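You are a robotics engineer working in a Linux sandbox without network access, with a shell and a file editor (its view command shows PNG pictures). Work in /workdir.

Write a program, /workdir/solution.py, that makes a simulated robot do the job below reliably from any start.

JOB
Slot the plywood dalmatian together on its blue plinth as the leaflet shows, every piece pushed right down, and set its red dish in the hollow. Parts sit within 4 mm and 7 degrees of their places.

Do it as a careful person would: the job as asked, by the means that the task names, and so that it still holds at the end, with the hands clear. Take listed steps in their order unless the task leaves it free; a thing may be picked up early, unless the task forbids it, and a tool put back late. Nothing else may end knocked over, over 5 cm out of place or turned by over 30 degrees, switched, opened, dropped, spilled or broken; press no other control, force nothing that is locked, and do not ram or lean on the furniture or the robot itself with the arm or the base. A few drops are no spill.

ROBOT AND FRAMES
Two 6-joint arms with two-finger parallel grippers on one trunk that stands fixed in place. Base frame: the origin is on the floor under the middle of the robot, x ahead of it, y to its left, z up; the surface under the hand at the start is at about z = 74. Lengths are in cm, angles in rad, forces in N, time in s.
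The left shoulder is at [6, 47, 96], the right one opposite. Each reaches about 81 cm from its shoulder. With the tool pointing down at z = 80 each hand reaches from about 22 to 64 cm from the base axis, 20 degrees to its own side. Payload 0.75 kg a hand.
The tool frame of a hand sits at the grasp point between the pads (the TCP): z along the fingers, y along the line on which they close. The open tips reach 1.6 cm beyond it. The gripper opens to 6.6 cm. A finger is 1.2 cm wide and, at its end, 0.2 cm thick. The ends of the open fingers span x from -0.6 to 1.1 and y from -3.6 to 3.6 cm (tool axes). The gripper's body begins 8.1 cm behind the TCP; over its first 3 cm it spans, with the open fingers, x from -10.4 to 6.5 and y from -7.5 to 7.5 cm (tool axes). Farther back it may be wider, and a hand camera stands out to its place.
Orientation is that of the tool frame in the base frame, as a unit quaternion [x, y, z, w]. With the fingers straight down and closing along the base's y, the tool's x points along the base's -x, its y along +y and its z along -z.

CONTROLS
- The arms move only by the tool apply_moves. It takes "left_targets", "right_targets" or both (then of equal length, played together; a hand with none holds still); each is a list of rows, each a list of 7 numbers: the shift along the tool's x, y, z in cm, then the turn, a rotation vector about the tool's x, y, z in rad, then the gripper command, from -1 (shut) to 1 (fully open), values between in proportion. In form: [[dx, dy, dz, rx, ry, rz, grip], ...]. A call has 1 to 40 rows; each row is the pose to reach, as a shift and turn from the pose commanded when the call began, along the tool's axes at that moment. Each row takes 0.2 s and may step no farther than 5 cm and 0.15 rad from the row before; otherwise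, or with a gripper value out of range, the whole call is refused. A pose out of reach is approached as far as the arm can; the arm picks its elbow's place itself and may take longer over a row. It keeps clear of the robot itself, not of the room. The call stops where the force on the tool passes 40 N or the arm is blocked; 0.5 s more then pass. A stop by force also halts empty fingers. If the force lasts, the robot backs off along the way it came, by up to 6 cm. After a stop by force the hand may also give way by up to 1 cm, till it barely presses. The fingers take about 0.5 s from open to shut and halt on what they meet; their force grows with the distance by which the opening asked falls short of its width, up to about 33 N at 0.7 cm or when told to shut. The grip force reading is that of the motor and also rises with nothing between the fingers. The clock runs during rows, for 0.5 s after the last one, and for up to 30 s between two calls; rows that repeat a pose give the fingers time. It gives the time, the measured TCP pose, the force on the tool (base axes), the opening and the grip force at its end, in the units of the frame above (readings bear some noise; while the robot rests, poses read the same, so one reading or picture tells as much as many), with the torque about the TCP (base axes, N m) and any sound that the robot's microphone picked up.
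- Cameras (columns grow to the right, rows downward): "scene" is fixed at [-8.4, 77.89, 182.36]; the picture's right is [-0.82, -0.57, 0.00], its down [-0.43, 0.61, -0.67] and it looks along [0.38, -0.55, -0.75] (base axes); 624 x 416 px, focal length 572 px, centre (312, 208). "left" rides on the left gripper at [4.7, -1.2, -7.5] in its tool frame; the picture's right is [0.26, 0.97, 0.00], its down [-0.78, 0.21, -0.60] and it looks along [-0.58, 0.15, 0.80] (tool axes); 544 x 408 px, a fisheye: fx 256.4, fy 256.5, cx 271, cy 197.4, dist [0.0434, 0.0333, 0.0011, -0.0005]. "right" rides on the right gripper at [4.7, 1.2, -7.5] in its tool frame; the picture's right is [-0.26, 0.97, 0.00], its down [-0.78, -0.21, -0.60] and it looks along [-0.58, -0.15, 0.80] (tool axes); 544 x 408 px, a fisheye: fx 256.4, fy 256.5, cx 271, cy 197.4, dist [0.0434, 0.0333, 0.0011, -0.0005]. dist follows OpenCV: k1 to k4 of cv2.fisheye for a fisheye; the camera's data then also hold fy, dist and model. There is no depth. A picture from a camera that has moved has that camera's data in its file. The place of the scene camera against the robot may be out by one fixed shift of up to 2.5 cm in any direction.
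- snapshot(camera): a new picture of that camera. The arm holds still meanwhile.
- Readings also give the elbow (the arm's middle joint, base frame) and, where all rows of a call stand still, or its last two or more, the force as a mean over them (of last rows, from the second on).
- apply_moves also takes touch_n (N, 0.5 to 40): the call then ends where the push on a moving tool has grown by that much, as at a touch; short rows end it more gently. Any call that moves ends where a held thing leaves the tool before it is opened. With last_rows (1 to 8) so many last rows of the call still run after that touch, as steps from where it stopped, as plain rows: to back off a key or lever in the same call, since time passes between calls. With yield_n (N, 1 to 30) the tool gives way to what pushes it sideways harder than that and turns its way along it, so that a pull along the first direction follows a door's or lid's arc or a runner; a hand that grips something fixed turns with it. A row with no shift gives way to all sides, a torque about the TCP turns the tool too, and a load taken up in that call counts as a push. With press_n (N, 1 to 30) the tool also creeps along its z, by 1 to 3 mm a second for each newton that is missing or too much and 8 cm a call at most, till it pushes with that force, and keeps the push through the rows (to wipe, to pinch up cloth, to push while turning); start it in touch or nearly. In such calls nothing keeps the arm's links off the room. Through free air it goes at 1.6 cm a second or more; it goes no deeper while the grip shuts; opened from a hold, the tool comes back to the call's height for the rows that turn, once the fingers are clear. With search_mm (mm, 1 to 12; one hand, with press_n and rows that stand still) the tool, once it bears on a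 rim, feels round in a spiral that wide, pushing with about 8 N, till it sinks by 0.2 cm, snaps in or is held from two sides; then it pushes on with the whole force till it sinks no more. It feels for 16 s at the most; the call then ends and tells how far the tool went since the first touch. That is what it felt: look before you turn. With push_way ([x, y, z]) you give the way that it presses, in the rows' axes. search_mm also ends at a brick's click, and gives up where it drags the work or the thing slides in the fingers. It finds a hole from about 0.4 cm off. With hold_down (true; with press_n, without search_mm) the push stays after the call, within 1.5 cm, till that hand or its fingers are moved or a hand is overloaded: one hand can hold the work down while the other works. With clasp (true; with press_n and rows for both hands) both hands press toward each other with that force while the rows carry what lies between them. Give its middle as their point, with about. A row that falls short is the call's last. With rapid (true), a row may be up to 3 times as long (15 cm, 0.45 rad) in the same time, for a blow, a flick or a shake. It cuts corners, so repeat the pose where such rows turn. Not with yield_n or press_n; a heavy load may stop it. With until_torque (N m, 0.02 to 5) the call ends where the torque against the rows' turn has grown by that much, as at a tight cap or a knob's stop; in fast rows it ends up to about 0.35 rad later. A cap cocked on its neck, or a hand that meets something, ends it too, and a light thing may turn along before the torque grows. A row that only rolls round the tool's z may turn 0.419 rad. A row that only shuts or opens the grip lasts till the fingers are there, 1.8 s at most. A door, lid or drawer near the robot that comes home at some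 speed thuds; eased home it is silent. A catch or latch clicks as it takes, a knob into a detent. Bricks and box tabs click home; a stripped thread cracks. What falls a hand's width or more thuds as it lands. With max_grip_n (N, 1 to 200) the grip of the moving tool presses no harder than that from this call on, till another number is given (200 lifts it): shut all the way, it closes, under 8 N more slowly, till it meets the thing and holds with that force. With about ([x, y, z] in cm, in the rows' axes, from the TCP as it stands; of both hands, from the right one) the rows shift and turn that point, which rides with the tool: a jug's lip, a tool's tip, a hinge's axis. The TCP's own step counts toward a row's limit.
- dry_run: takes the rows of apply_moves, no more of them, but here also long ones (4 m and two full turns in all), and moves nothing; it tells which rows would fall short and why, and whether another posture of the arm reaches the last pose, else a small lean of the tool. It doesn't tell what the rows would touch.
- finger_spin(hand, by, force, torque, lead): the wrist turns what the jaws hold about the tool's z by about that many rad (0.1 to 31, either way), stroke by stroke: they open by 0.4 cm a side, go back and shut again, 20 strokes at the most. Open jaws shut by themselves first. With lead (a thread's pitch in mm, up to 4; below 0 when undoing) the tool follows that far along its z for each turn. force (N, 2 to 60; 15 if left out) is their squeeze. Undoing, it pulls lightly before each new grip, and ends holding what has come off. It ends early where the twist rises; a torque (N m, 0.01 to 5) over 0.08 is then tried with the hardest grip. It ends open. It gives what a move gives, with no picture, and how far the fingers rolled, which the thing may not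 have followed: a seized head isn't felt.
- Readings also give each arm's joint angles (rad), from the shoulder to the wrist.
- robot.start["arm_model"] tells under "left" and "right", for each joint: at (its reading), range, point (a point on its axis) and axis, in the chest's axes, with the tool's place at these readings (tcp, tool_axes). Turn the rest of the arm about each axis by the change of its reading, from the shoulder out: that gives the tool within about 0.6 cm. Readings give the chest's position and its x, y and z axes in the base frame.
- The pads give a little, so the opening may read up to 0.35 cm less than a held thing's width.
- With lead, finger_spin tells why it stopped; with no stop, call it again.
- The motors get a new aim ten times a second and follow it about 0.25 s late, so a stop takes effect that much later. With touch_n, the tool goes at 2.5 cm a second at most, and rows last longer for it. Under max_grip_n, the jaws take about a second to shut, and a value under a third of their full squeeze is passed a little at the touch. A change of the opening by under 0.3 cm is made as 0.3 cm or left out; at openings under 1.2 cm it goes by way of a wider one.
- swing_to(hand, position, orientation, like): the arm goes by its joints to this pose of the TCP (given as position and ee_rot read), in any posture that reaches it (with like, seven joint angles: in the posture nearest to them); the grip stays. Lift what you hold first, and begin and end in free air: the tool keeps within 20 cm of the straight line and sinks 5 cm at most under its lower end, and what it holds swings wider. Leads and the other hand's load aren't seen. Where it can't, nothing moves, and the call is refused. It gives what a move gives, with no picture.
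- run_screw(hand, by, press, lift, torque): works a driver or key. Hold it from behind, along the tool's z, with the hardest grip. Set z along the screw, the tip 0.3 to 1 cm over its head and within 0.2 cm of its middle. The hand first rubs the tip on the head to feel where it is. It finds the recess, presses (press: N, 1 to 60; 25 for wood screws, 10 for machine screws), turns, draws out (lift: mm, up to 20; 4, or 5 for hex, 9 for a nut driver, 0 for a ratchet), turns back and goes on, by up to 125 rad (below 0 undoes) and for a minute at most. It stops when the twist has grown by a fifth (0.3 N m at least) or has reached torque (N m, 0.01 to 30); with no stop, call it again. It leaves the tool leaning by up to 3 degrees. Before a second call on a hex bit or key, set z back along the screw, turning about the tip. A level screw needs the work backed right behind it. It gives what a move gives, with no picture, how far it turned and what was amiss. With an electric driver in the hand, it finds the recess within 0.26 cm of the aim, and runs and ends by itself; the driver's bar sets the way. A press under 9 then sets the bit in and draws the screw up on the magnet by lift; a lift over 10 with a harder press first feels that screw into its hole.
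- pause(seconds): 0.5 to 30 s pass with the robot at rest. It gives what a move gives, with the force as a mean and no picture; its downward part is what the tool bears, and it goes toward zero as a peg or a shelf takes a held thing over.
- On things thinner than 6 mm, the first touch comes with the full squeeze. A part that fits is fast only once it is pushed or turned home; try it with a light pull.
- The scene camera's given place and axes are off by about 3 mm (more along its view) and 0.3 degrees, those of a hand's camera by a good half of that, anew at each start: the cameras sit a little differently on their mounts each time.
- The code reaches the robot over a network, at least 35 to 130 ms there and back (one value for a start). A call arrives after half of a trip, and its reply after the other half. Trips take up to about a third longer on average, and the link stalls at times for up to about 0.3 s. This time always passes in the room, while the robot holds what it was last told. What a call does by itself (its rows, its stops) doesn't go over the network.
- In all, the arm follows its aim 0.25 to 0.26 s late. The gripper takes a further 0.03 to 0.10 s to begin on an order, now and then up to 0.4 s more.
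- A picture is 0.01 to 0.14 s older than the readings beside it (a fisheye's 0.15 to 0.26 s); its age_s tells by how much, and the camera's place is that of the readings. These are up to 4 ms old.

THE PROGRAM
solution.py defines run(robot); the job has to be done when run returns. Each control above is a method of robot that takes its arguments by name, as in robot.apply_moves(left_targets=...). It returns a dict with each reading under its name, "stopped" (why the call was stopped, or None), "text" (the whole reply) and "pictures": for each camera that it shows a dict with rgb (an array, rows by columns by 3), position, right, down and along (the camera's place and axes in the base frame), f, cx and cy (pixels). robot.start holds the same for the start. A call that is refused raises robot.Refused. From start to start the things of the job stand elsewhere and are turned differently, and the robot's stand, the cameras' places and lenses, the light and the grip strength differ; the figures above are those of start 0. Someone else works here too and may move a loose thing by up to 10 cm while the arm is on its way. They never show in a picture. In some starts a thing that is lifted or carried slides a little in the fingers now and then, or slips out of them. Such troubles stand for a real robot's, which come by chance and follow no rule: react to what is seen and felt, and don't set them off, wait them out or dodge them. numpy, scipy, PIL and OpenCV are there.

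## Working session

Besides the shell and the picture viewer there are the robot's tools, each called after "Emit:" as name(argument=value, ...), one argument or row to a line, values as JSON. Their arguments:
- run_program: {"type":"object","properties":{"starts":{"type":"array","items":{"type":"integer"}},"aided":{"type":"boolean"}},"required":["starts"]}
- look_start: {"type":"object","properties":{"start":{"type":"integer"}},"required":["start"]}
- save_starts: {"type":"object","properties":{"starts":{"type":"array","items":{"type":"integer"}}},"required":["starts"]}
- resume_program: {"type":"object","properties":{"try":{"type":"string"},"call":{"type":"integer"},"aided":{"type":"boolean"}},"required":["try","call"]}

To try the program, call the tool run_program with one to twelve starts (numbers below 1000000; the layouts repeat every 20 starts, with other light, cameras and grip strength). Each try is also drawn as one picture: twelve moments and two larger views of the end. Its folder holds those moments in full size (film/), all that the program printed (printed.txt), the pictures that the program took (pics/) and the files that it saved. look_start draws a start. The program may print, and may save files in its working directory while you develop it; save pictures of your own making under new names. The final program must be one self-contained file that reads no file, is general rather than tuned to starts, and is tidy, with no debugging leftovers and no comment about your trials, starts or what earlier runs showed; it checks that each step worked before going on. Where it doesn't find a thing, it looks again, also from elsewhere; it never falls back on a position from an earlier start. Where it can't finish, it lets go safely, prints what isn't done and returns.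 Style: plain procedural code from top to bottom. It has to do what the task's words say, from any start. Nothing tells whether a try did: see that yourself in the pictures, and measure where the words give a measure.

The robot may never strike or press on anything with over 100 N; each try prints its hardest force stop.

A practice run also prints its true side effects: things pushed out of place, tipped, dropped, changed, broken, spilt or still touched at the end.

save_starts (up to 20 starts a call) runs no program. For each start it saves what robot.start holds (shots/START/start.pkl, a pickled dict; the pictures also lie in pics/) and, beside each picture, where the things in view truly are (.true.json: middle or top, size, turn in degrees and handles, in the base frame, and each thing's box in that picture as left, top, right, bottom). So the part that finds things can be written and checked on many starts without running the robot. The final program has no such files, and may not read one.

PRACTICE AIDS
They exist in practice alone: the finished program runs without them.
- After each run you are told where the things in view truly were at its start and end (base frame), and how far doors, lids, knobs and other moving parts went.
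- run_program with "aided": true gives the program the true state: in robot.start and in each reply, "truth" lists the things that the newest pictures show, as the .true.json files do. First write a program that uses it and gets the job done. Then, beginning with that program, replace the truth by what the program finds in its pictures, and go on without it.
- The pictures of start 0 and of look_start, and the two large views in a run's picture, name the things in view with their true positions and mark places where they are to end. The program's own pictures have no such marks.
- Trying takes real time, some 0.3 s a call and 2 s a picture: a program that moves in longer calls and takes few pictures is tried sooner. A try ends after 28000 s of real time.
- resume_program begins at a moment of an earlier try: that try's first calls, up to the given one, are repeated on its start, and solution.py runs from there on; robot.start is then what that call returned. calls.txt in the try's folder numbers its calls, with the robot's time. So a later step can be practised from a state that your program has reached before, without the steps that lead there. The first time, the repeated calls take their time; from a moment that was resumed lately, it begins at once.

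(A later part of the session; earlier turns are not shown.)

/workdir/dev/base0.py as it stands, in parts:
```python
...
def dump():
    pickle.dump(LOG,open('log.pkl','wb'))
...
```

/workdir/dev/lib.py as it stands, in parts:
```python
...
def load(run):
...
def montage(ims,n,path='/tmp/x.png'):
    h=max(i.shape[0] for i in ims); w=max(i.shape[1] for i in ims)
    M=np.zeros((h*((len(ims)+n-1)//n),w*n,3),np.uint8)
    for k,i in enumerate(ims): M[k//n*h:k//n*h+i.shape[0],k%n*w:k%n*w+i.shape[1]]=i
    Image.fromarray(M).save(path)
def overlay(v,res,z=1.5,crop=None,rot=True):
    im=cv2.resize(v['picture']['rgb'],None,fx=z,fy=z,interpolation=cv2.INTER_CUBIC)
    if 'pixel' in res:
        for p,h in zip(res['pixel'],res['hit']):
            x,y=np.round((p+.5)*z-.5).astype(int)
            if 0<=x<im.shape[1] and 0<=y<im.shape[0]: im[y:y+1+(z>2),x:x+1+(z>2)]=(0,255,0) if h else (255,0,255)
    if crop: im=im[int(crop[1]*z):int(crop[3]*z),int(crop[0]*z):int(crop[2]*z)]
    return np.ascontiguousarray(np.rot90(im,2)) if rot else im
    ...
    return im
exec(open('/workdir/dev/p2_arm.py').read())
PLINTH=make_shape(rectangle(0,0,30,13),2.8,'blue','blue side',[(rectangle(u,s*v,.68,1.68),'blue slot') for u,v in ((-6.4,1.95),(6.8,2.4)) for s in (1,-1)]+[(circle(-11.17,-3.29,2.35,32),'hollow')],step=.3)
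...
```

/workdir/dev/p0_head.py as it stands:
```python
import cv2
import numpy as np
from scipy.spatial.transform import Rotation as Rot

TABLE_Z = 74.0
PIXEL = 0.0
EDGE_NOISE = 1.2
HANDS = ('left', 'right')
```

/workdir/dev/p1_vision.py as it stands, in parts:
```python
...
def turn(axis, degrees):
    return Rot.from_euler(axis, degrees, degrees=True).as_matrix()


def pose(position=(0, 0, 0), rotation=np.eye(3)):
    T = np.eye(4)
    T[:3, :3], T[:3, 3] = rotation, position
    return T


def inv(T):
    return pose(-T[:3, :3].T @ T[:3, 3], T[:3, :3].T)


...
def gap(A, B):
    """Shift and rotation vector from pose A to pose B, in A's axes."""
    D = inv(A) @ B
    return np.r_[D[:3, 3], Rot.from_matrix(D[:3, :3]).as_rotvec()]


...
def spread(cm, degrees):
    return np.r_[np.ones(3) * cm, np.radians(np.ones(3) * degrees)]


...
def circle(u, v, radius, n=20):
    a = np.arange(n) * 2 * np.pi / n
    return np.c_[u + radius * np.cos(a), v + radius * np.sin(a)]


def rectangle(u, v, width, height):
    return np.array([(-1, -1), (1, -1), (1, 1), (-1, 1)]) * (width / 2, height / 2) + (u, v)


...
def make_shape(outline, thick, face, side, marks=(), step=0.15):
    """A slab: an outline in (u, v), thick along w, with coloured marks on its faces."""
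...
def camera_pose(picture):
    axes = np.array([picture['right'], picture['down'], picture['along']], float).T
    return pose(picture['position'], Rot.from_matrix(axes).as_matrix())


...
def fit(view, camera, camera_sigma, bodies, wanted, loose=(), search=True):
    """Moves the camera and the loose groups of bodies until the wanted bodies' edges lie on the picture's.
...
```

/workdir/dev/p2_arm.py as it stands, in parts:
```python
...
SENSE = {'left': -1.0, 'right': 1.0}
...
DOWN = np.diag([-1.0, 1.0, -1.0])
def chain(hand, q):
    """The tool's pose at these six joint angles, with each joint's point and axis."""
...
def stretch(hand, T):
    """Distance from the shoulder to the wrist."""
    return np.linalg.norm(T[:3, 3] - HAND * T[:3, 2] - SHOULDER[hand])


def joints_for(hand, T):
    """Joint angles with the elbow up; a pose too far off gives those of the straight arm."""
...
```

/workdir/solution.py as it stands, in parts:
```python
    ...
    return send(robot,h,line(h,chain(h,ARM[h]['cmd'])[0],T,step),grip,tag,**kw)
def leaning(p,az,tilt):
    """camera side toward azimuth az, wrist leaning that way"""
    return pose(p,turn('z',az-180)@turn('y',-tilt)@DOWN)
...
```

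```bash
cd /workdir/dev; cat > p3_parts.py <<'E'


# ---------------------------------------------------------------- the kit

def pairs(text):
    return [tuple(float(x) for x in pair.split(',')) for pair in text.split()]


def mirrored(text):
    """A symmetric outline from its right half."""
    half = pairs(text)
    return half + [(-u, v) for u, v in reversed(half) if u > 0]


def slot(u, mouth, floor):
    """A chamfered slot in an outline that runs anticlockwise."""
    s = np.sign(floor - mouth)
    return [(u - 0.36 * s, mouth), (u - 0.215 * s, mouth + 0.28 * s), (u - 0.215 * s, floor),
            (u + 0.215 * s, floor), (u + 0.215 * s, mouth + 0.28 * s), (u + 0.36 * s, mouth)]


def spots(text, colour='spot'):
    """Ellipses, each given by its middle, its two radii and the angle of the first."""
    return [(circle(0, 0, 1) * (a, b) @ turn('z', angle)[:2, :2].T + (u, v), colour)
            for u, v, a, b, angle in pairs(text)]


def plywood(outline, face='white', marks=()):
    return make_shape(outline, 0.4, face, 'cut', marks)


SHAPES = {
    'front legs': plywood(mirrored(
        '.95,6.75 1.12,6.65 1.2,6.45 1.2,2.25 .96,1.97 .9,1.83 .9,1.15 1.25,1.15 1.25,.31 1.45,0 2.44,0 2.65,.31 '
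        '2.65,1.15 3,1.15 3,1.75 2.86,2.04 2.6,2.28 2.6,7.5 2.7,8 2.7,9.62 2.64,10 2.37,10.5 1.96,10.81 1.41,10.95 '
        '.36,10.95 .215,10.67 .215,9.15'),
        marks=spots('1.9,3.57,.28,.34,166 -1.89,5.15,.33,.39,12 1.69,7.75,.33,.39,122 -1.5,9.13,.42,.49,105')),
    'hind legs': plywood(mirrored(
        '.41,6.75 .61,6.56 .77,5.94 1.06,5.38 1.34,5.09 1.7,4.78 1.7,2.3 1.4,2.01 1.3,1.85 1.3,1.15 1.7,1.15 1.7,.31 '
        '1.9,0 2.9,0 3.1,.31 3.1,1.15 3.5,1.15 3.5,1.74 3.42,1.97 3.28,2.11 2.9,2.3 2.9,5.63 3.06,6.07 3.22,6.73 '
        '3.29,7.57 3.23,8.38 3.02,9.14 2.71,9.73 2.21,10.19 2.09,10.47 1.95,10.66 1.66,10.87 1.31,10.95 .36,10.95 '
        '.215,10.67 .215,9.15'),
        marks=spots('-2.29,3.75,.29,.34,101 2,6.75,.42,.49,9 -2,8.13,.5,.59,170 1.4,9.54,.33,.39,51')),
    'backbone': plywood(
        pairs('-11,6.4 -10.62,2.37 -9.45,0') + slot(-6, 0, 2) + slot(7.2, 0, 2) + pairs('10.8,0 10.98,2.85 10.78,3')
        + slot(9.4, 3, 1.6) + pairs('7.87,3 7.6,3.9 7.4,4')
        + [p for u in (5, 2.8, 0.6, -1.6, -3.8) for p in slot(u, 4, 2)] + pairs('-5.8,4 -6.54,6.2 -6.7,6.4')
        + slot(-8.4, 6.4, 5),
        marks=spots('-.54,1,.41,.49,63 3.86,1,.41,.49,175 8.35,1.22,.33,.38,129 -4.92,1.2,.41,.49,131 '
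                    '-9.21,2,.5,.59,42 1.66,2.6,.33,.39,29 -2.73,2.8,.33,.39,99 6.06,2.82,.33,.39,138 '
                    '-7.42,4.4,.41,.49,97')),
    'large rib': plywood(mirrored(
        '.215,3 .215,.28 .36,0 1.19,0 1.63,.07 2.05,.24 2.35,.46 2.69,.9 2.86,1.35 2.9,1.66 2.9,4.2 2.86,4.63 '
        '2.68,5.14 2.4,5.49 2.05,5.77 1.61,5.95 1.21,6'),
        marks=spots('-1.49,1.61,.33,.39,106 1.8,2.41,.5,.59,144 -.2,4,.25,.29,45 -1.7,4.2,.55,.64,58 1.2,5,.38,.44,7')),
    'small rib': plywood(mirrored(
        '.215,1.8 .215,.28 .36,0 1.2,.02 1.56,.15 1.74,.29 1.99,.62 2.1,1 2.1,3.3 2.04,3.68 1.81,4.06 1.46,4.31 '
        '1.15,4.4'),
        marks=spots('-1.2,1.41,.37,.44,175 1.09,3.01,.46,.54,164 -.8,3.6,.25,.29,89')),
    'collar': plywood(mirrored(
        '.215,1.2 .215,.28 .36,0 1.2,0 1.78,.17 2,.4 2.17,.72 2.3,1.2 2.3,3.93 2.15,4.49 1.98,4.75 1.71,4.96 1.3,5.1 '
        '.36,5.1 .215,4.82 .215,3.9'), 'red', spots('1.4,2.58,.3,.3,0 -1.4,2.58,.3,.3,0', 'stud')),
    'rump': plywood(mirrored(
        '.215,1.8 .215,.28 .36,0 1.72,0 2.19,.16 2.46,.42 2.59,.74 2.59,2.47 2.47,2.94 1.56,5.08 1.34,5.33 1.07,5.46 '
        '.73,5.5 .36,5.5 .215,5.22 .215,4.4'),
        marks=spots('1.59,1.02,.29,.34,99 -1.4,2.01,.5,.59,128 1.19,3.21,.33,.39,6')),
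    'tail': plywood(
        pairs('-1.55,.15 -1.43,0') + slot(-0.47, 0, 1.25)
        + pairs('.95,0 1.09,.1 1.09,2 1.33,2.73 1.48,3.27 1.55,3.98 1.54,4.44 1.39,5.19 1.17,5.69 .77,6.38 .45,6.6 '
                '.24,6.59 .06,6.48 .02,6.27 .33,5.73 .52,5.25 .59,4.68 .5,3.98 .39,3.6 .15,3.1 -.31,2.5 -.63,2.2 '
                '-.93,2.01 -1.49,1.96 -1.55,1.78'),
        marks=spots('.63,3,.34,.4,73 1.04,4.58,.26,.3,166 .45,6.15,.42,.42,0')),
    'head': plywood(
        pairs('-3.83,4.43 -3.9,4.06 -3.89,3.27 -3.77,2.92 -3.51,2.66 -3.28,2.56 -2.9,2.53 -.95,2.53 -.62,2.32 -.49,2 '
              '-.49,0') + slot(1.92, 0, 1.4)
        + pairs('3.52,0 3.52,3.11 3.59,3.41 3.79,3.77 3.9,4.48 3.78,5.11 3.42,5.74 2.88,6.21 2.18,6.52')
        + slot(1.53, 6.58, 5) + pairs('.5,6.51 -.2,6.2 -.66,5.83 -1.12,5.14 -1.31,4.94 -1.51,4.85')
        + slot(-2.27, 4.84, 4.34) + pairs('-3.21,4.84 -3.46,4.78 -3.69,4.62'),
        marks=spots('1.01,1.64,.42,.5,20 -.88,3.34,.21,.25,120 2.92,3.63,.42,.5,97 -3.6,4.26,.45,.5,153 .03,5.03,.32,.32,0')),
    'bone': plywood(mirrored(
        '.215,1.4 .215,1 .36,.75 1.6,.75 1.65,.3 1.9,.06 2.25,0 2.6,.1 2.9,.4 3,.78 2.9,1.15 2.7,1.45 2.9,1.75 3,2.12 '
        '2.9,2.5 2.6,2.8 2.25,2.9 1.9,2.84 1.65,2.6 1.6,2.15'), 'tan'),
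    'ears': plywood(mirrored(
        '.215,1.95 .215,1.07 .36,.8 1.26,.8 1.4,.67 1.68,.26 2,.02 2.6,0 2.79,.11 3,.43 3.13,.87 3.19,1.43 3.13,2.11 '
        '2.98,2.77 2.65,3.49 2.35,3.85 2.06,4.06 1.7,4.1 1.43,4.04 1.14,4.1'), 'black'),
    'dish': make_shape(circle(0, 0, 2.15, 32), 2.4, 'dish rim', 'dish', [(circle(0, 0, 1.85, 32), 'dish')], 0.3),
    'plinth': make_shape(
        rectangle(0, 0, 30, 13), 2.8, 'blue', 'blue side',
        [(rectangle(u, side * v, 0.68, 1.68), 'blue slot') for u, v in ((-6.4, 1.95), (6.8, 2.4)) for side in (1, -1)]
        + [(circle(-11.17, -3.29, 2.35, 32), 'hollow')], 0.3),
    'rack': make_shape(rectangle(0, 0, 24, 21), 2.4, 'wood', 'wood side', step=0.3)}
E
cd ..; python3 - <<'E'
exec(open('dev/lib.py').read()); exec(open('dev/p3_parts.py').read())
ims=[]
for run in ('006_start3','006_start23','006_start43','006_start63'):
    V=load(run); tags=[v['tag'] for v in V]; print(run,sorted(set(tags)))
d=pickle.load(open('/tmp/flat.pkl','rb')); print(type(d),list(d)[:20] if isinstance(d,dict) else len(d))
print([t for t in V[0]['truth'] if 'rack' in t['name'] or 'board' in t['name']], [t['name'] for t in V[0]['truth']])
V=load('005_start3'); print([(i,v['tag'],v['hand'][0]) for i,v in enumerate(V) if not v['tag'].startswith('show')])
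E
```

```text
006_start3 ['flat black ears', 'flat large rib', 'flat rump', 'flat small rib', 'grip black ears', 'grip large rib', 'grip rump', 'grip small rib', 'over']
006_start23 ['flat backbone', 'grip backbone', 'over']
006_start43 ['flat front legs', 'flat hind legs', 'grip front legs', 'grip hind legs', 'over']
006_start63 ['flat dog head', 'flat dog tail', 'flat red collar', 'grip dog head', 'grip dog tail', 'grip plywood bone', 'grip red collar', 'over']
<class 'dict'> ['rump', 'large rib', 'small rib', 'black ears', 'backbone', 'hind legs', 'front legs', 'dog head', 'dog tail', 'red collar']
[] ['blue dog plinth', 'hind legs', 'front legs', 'rump', 'large rib', 'small rib', 'large rib', 'black ears', 'large rib', 'small rib', 'backbone', 'dog head', 'dog tail', 'red collar', 'plywood bone', 'toy dog dish']
[(0, 'top', 'l'), (1, 'top', 'l'), (2, 'top', 'l'), (3, 'top', 'l'), (4, 'top', 'l'), (5, 'top', 'l'), (6, 'top', 'r'), (7, 'top', 'r'), (8, 'top', 'r'), (9, 'top', 'r'), (10, 'top', 'r'), (11, 'top', 'r'), (12, 'fr', 'l'), (13, 'fr', 'l'), (14, 'fr', 'l'), (15, 'fr', 'l'), (16, 'fr', 'l'), (17, 'fr', 'l'), (18, 'fr', 'l'), (19, 'fr', 'l'), (20, 'fr', 'l'), (21, 'fr', 'l'), (22, 'fr', 'l'), (23, 'fr', 'l'), (24, 'fr', 'l'), (25, 'pre hind legs', 'l'), (26, 'grip hind legs', 'l'), (27, 'held hind legs', 'l'), (31, 'pre front legs', 'l'), (32, 'grip front legs', 'l'), (33, 'held front legs', 'l'), (37, 'pre rump', 'l'), (38, 'grip rump', 'l'), (39, 'held rump', 'l'), (43, 'pre large rib', 'l'), (44, 'grip large rib', 'l'), (45, 'held large rib', 'l'), (49, 'pre small rib', 'l'), (50, 'grip small rib', 'l'), (51, 'held small rib', 'l'), (55, 'pre black ears', 'l'), (56, 'grip black ears', 'l'), (57, 'held black ears', 'l'), (61, 'pre backbone', 'r'), (62, 'grip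 backbone', 'r'), (63, 'held backbone', 'r'), (67, 'pre dog head', 'r'), (68, 'grip dog head', 'r'), (69, 'held dog head', 'r'), (73, 'pre dog tail', 'r'), (74, 'grip dog tail', 'r'), (75, 'held dog tail', 'r'), (79, 'pre red collar', 'r'), (80, 'grip red collar', 'r'), (81, 'held red collar', 'r'), (85, 'pre plywood bone', 'r'), (86, 'grip plywood bone', 'r'), (87, 'held plywood bone', 'r')]
```

```bash
cd /workdir; cat >> dev/p3_parts.py <<'E'

UPRIGHT = turn('x', 90)

# Each rack's pieces, with their places (u, v) on it.
RACKS = {
    'left rack': {'hind legs': (-7.2, 8.3), 'front legs': (1.0, 8.3), 'rump': (8.2, 8.3),
                  'large rib a': (-7.15, 0.8), 'small rib a': (0.8, 0.8), 'large rib b': (8.05, 0.8),
                  'ears': (-7.2, -6.7), 'large rib c': (1.05, -6.7), 'small rib b': (8.2, -6.7)},
    'right rack': {'backbone': (0.0, 8.3), 'head': (-6.2, 0.8), 'tail': (2.2, 0.8), 'collar': (8.4, 0.8),
                   'bone': (-6.2, -6.7), 'dish': (5.0, -5.8)}}


def kind_of(name):
    return name[:-2] if 'rib' in name else name.split()[-1] if 'rack' in name else name


def racked(rack, name):
    """A piece's pose on its rack."""
    u, v = RACKS[rack][name]
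    return pose((u, v, 1.2)) if name == 'dish' else pose((u, v, 0), UPRIGHT)
E
cat > /tmp/a.py <<'E'
exec(open('dev/lib.py').read()); exec(open('dev/p3_parts.py').read())
V=load('004_start3')[9:]+load('005_start3')[12:25]
B={'left rack':pose((38.5,31.5,75.2),turn('z',-90)),'right rack':pose((47.2-8.28,-29.6+.58,75.2),turn('z',-94))}
acc={}; ims=[]
for n,v in enumerate(V):
    rk=v['hand']+' rack'; names=list(RACKS[rk])
    bodies=[(SHAPES['rack'],B[rk])]+[(SHAPES[kind_of(k)],B[rk]@racked(rk,k)) for k in names]
    r=fit(v,v['camera'],spread(.7,4),bodies,range(len(bodies)))
    loose=[(bodies[i+1][1],[i+1],np.array([.2,.05,.2,.02,.01,.01]) if k!='dish' else np.array([.2,.2,.05,.01,.01,0])) for i,k in enumerate(names)]
    r=fit(v,r['camera'],spread(.2,1),bodies,range(len(bodies)),loose,search=False)
    print(n,v['hand'],r['found'].round(2),r['count'][0],r['doubt'][:3])
    if r['found'][0]>.6 and r['doubt'][:3].max()<.06:
        for i,k in enumerate(names):
            if r['found'][i+1]>.6 and r['count'][i+1]>60: acc.setdefault(k,[]).append((inv(B[rk])@r['bodies'][i+1][1])[:3,3])
    if n in (7,14,15,24): ims.append(overlay(v,r,2)[150:])
for k,a in acc.items(): print(k,len(a),np.median(a,0),np.std(a,0))
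montage(ims,2)
E
python3 /tmp/a.py
```

```text
0 left [0.85 0.83 0.91 0.   0.9  0.95 0.96 0.   0.   0.  ] 82 [0.07 0.05 0.04]
1 left [0.82 0.89 0.84 0.99 0.97 0.87 0.95 0.   0.   0.  ] 85 [0.06 0.06 0.03]
2 left [0.75 0.94 0.89 0.87 1.   0.98 0.83 0.   0.   0.  ] 84 [0.07 0.04 0.05]
3 left [0.95 0.81 0.85 0.82 0.95 0.8  0.79 0.92 0.96 0.84] 82 [0.07 0.05 0.05]
4 left [0.85 0.89 0.75 0.83 0.91 0.82 0.98 0.91 0.88 0.94] 88 [0.07 0.06 0.03]
5 left [0.75 0.72 0.77 0.   0.81 1.   0.   0.92 0.94 0.94] 92 [0.07 0.04 0.04]
6 left [0.92 0.66 0.76 0.92 0.79 0.89 0.   0.88 0.98 0.  ] 253 [0.02 0.05 0.04]
7 left [0.86 0.73 0.63 0.67 0.84 0.69 0.85 0.88 0.77 0.  ] 239 [0.03 0.07 0.03]
8 left [0.84 0.   0.68 0.76 0.81 0.95 0.76 0.9  0.78 0.81] 267 [0.03 0.06 0.05]
9 right [0.96 0.93 0.93 0.77 0.   0.   0.  ] 57 [0.08 0.06 0.06]
10 right [0.94 0.91 0.84 0.67 0.86 0.   0.  ] 52 [0.07 0.08 0.04]
11 right [0.98 0.92 0.89 0.74 0.8  0.   0.  ] 56 [0.08 0.06 0.05]
12 right [0.79 0.88 0.   0.75 0.94 0.89 0.97] 132 [0.06 0.04 0.04]
13 right [0.88 0.84 0.93 0.73 0.86 0.85 0.95] 117 [0.05 0.06 0.02]
14 right [0.98 0.86 0.8  0.73 0.8  0.75 0.99] 89 [0.07 0.07 0.05]
15 right [0.92 0.78 0.69 0.69 0.81 0.75 0.91] 246 [0.03 0.06 0.06]
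16 right [0.9  0.8  0.9  0.71 0.95 0.   0.94] 223 [0.05 0.07 0.06]
17 left [0.96 0.   0.94 0.91 0.   0.   1.   0.   0.   0.  ] 98 [0.14 0.15 0.16]
18 left [0.97 0.   1.   0.93 0.   0.   0.   0.   0.   0.  ] 89 [0.15 0.16 0.16]
19 left [0.96 0.   0.91 0.93 0.   0.   1.   0.   0.   0.  ] 98 [0.14 0.14 0.15]
20 left [0.93 0.   0.98 0.9  0.   0.   1.   0.   0.   0.  ] 101 [0.14 0.14 0.15]
21 left [0.95 0.   0.89 0.92 0.   0.   1.   0.   0.   0.  ] 98 [0.14 0.15 0.16]
22 left [0.94 0.   0.93 0.9  0.   0.   0.   0.   0.   0.  ] 96 [0.14 0.15 0.16]
23 left [0.95 0.   0.92 0.93 0.   0.   1.   0.   0.   0.  ] 97 [0.14 0.14 0.16]
24 left [0.93 0.   0.9  0.91 0.   0.   1.   0.   0.   0.  ] 98 [0.14 0.15 0.16]
25 left [0.91 0.   0.96 0.94 0.   0.   1.   0.   0.   0.  ] 98 [0.14 0.14 0.16]
26 left [0.93 0.   0.97 0.93 0.   0.   1.   0.   0.   0.  ] 101 [0.14 0.15 0.16]
27 left [0.96 0.   0.93 0.93 0.   0.   1.   0.   0.   0.  ] 96 [0.15 0.15 0.16]
28 left [0.98 0.   1.   0.91 0.   0.   1.   0.   0.   0.  ] 95 [0.15 0.15 0.16]
29 left [0.96 0.   0.92 0.91 0.   0.   1.   0.   0.   0.  ] 98 [0.14 0.14 0.16]
hind legs 1 [-7.21  8.16 -0.01] [0. 0. 0.]
front legs 2 [ 1.03  8.23 -0.01] [0.   0.02 0.01]
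large rib a 1 [-7.18  0.78 -0.  ] [0. 0. 0.]
small rib a 1 [ 0.88  0.77 -0.  ] [0. 0. 0.]
ears 2 [-7.22 -6.76 -0.01] [0.01 0.01 0.  ]
rump 1 [8.23 8.33 0.01] [0. 0. 0.]
large rib b 1 [ 8.11  0.76 -0.01] [0. 0. 0.]
large rib c 1 [ 1.05 -6.78  0.  ] [0. 0. 0.]
small rib b 1 [ 8.23 -6.78 -0.01] [0. 0. 0.]
backbone 2 [0.   8.25 0.01] [0. 0. 0.]
tail 2 [2.22 0.82 0.  ] [0.   0.01 0.  ]
collar 2 [ 8.44  0.79 -0.  ] [0.01 0.01 0.01]
bone 2 [-6.29 -6.73  0.  ] [0.   0.01 0.  ]
dish 2 [ 5.   -5.82  1.19] [0.01 0.   0.  ]
head 1 [-6.21  0.76 -0.  ] [0. 0. 0.]
```

View /tmp/x.png

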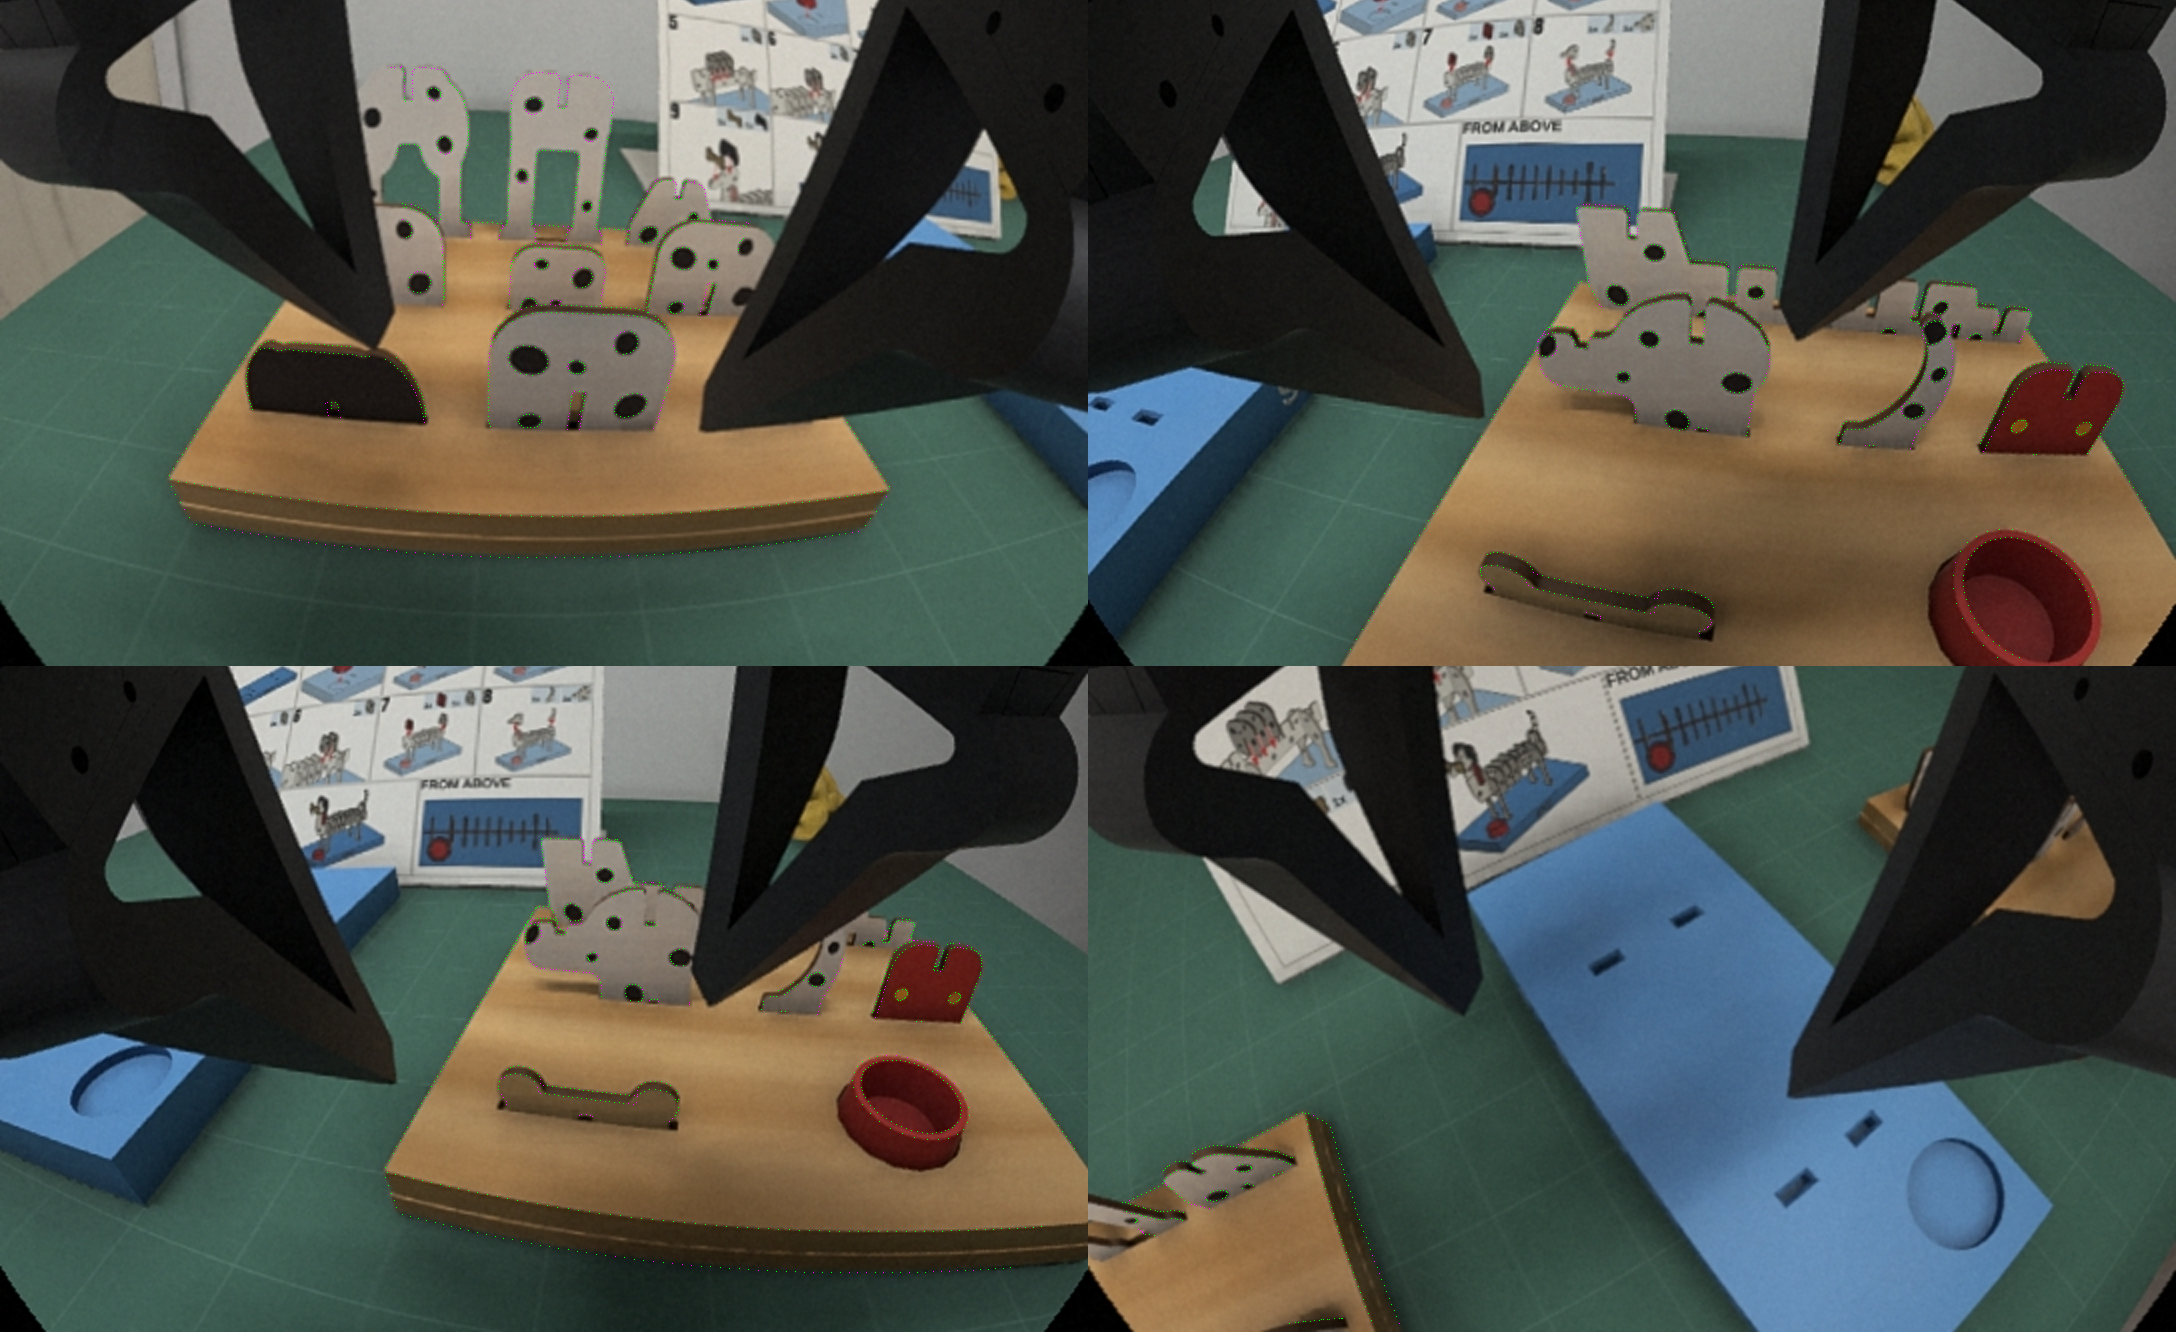

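```bash
cd /workdir/dev; python3 - <<'E'
import re
s=open('p3_parts.py').read()
a=s.index("RACKS = {"); b=s.index("def kind_of")
s=s[:a]+'''RACKS = {
    'left rack': {'hind legs': (-7.2, 8.25), 'front legs': (1.0, 8.25), 'rump': (8.2, 8.25),
                  'large rib a': (-7.15, 0.75), 'small rib a': (0.85, 0.75), 'large rib b': (8.1, 0.75),
                  'ears': (-7.2, -6.75), 'large rib c': (1.05, -6.75), 'small rib b': (8.2, -6.75)},
    'right rack': {'backbone': (0.0, 8.25), 'head': (-6.2, 0.75), 'tail': (2.2, 0.75), 'collar': (8.45, 0.75),
                   'bone': (-6.25, -6.75), 'dish': (5.0, -5.8)}}


'''+s[b:]
open('p3_parts.py','w').write(s)
s=open('p2_arm.py').read()
if 'def leaning' not in s:
    s='\n\n'+s+'''

def leaning(position, bearing, tilt):
    """A tool pose that points down, with the camera toward the bearing and the wrist tilted that way (degrees)."""
    return pose(position, turn('z', bearing - 180) @ turn('y', -tilt) @ DOWN)


def bearing_of(way):
    return np.degrees(np.arctan2(way[1], way[0]))
'''
open('p2_arm.py','w').write(s)
E
cat > p4_motion.py <<'E'


# ---------------------------------------------------------------- moving the soft arms

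ARMS = {}
FULL_OPENING = 6.6
FRICTION_LAG = np.array([5, 12, 8, 2, 3, 2]) * 1e-3


def note_readings(reply):
    for hand in HANDS:
        arm = ARMS[hand]
        arm['read'] = pose(reply[hand + '_position'], Rot.from_quat(reply[hand + '_ee_rot']).as_matrix())
        arm['q'] = joints_for(hand, arm['read'])
        arm['opening'] = reply[hand + '_gripper_width']


def start_arms(start):
    """Each joint rests off its command by a sag, and by a lag against the way it moved: 'trail' learns both."""
    for hand in HANDS:
        ARMS[hand] = {'grip': FULL_OPENING, 'trail': np.c_[np.zeros(6), FRICTION_LAG], 'residue': np.eye(4),
                      'trail doubt': np.tile(np.diag([8e-3, 3e-3]) ** 2, (6, 1, 1)), 'way': np.zeros(6)}
    note_readings(start)
    for hand, arm in ARMS.items():
        arm['command'] = arm['q'].copy()
        arm['mount'] = inv(arm['read']) @ camera_pose(start['pictures'][hand])


def learn_trail(arm, moved, travel):
    arm['trail doubt'] += np.diag([1e-2, 4e-3]) ** 2 * min(travel, 0.5) + np.diag([5e-4, 2e-4]) ** 2
    for j in np.nonzero(moved)[0]:
        h, P = np.array([1, -arm['way'][j]]), arm['trail doubt'][j]
        gain = P @ h / (h @ P @ h + 2e-3 ** 2)
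        arm['trail'][j] += gain * (arm['q'][j] - arm['command'][j] - h @ arm['trail'][j])
        P -= np.outer(gain, h @ P)
    arm['trail'][:, 1] = np.clip(arm['trail'][:, 1], 0.3 * FRICTION_LAG, 2.5 * FRICTION_LAG)


def send(robot, hand, commands, **options):
    """Plays these joint commands, split into rows that are short enough. Tells whether they ran to their end."""
    arm = ARMS[hand]
    rows = [arm['command']]
    for q in commands:
        d = gap(chain(hand, rows[-1])[0], chain(hand, q)[0])
        n = int(max(np.linalg.norm(d[:3]) / 4, np.linalg.norm(d[3:]) / 0.12)) + 1
        rows += list(np.linspace(rows[-1], q, n + 1)[1:])
    grip = float(np.clip(2 * arm['grip'] / FULL_OPENING - 1, -1, 1))
    for first in range(1, len(rows), 40):
        base = chain(hand, arm['command'])[0]
        targets = [gap(base, chain(hand, q)[0]).tolist() + [grip] for q in rows[first:first + 40]]
        reply = robot.apply_moves(**{hand + '_targets': targets}, **options)
        note_readings(reply)
        arm['command'] = rows[first:first + 40][-1]
        if reply['stopped'] or 'as far as' in reply['text']:
            arm['command'] = arm['q'] - arm['trail'][:, 0]
            arm['trail doubt'][:, 0, 0] += 8e-3 ** 2
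            return False
    return True


def follow(robot, hand, path, free=True, **options):
    """Moves the joints through these readings, leading each joint by its sag and lag."""
    arm = ARMS[hand]
    sag, lag = arm['trail'].T
    begin = last = arm['q']
    commands, slid = [arm['command']], np.zeros(6)
    for q in path:
        moves = np.abs(q - last) > 1.2e-3
        way = np.where(moves, np.sign(q - last), arm['way'])
        lead = np.where(moves, way * lag - sag, commands[-1] - last)
        if (way != arm['way']).any():
            commands.append(np.where(way != arm['way'], last + lead, commands[-1]))
        slid = np.where(way == arm['way'], slid, 0) + moves * np.abs(q - last)
        last, arm['way'] = np.where(moves, q, last), way
        commands.append(np.where(moves, q + lead, commands[-1]))
    arrived = send(robot, hand, commands[1:] + commands[-1:], **options)
    if arrived and free:
        slid = np.minimum(slid, np.abs(arm['q'] - begin) + 0.02 * (len(path) > 1))
        learn_trail(arm, slid > 3e-3, np.abs(arm['q'] - begin)[:3].sum())
    return arrived


def set_grip(robot, hand, opening, **options):
    ARMS[hand]['grip'] = opening
    send(robot, hand, [ARMS[hand]['command']], **options)
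E
cat > tlog.py <<'E'


import pickle, time, traceback
np.set_printoptions(precision=2,suppress=True,linewidth=200)
LOG=[]
class Spy:
    def __init__(s,robot): s.r=robot; s.start=robot.start; s.Refused=robot.Refused; LOG.append(('start',dict(robot.start),{})); s.tag=''
    def __getattr__(s,name):
        f=getattr(s.r,name)
        def g(**kw):
            r=f(**kw); LOG.append(('snap '+s.tag if name=='snapshot' else name,dict(r),{h:ARMS[h]['command'].copy() for h in ARMS}))
            if name=='apply_moves' and (r['stopped'] or 'as far as' in r['text']): print('STOP',r['stopped'],[l for l in r['text'].split('\n') if ': [' not in l and 'width' not in l and 'grasp' not in l])
            return r
        return g
def run(robot):
    try: main(Spy(robot))
    finally: pickle.dump(LOG,open('log.pkl','wb'))
E
cat > t3.py <<'E'

def main(robot):
    start_arms(robot.start)
    for h in HANDS: follow(robot,h,[joints_for(h,leaning((24,-38*SENSE[h],106),180,0))])
    for h in HANDS:
        s=-SENSE[h]
        for p,b,t in [((38,32,104),180,-10),((30,14,103),180-30,10),((36,4,100),180-50,15),((40,14,102),180+10,-5),((24,38,106),180,0)]:
            T=leaning((p[0],s*p[1],p[2]),180+s*(b-180),t)
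            follow(robot,h,[joints_for(h,T)]); print(h,round(stretch(h,T),1),ARMS[h]['read'][:3,3]-T[:3,3],ARMS[h]['trail'].T*1e3)
            robot.snapshot(camera=h)
E
cat p0_head.py p1_vision.py p2_arm.py p3_parts.py p4_motion.py tlog.py t3.py > ../solution.py
```

```text
(no output)
```

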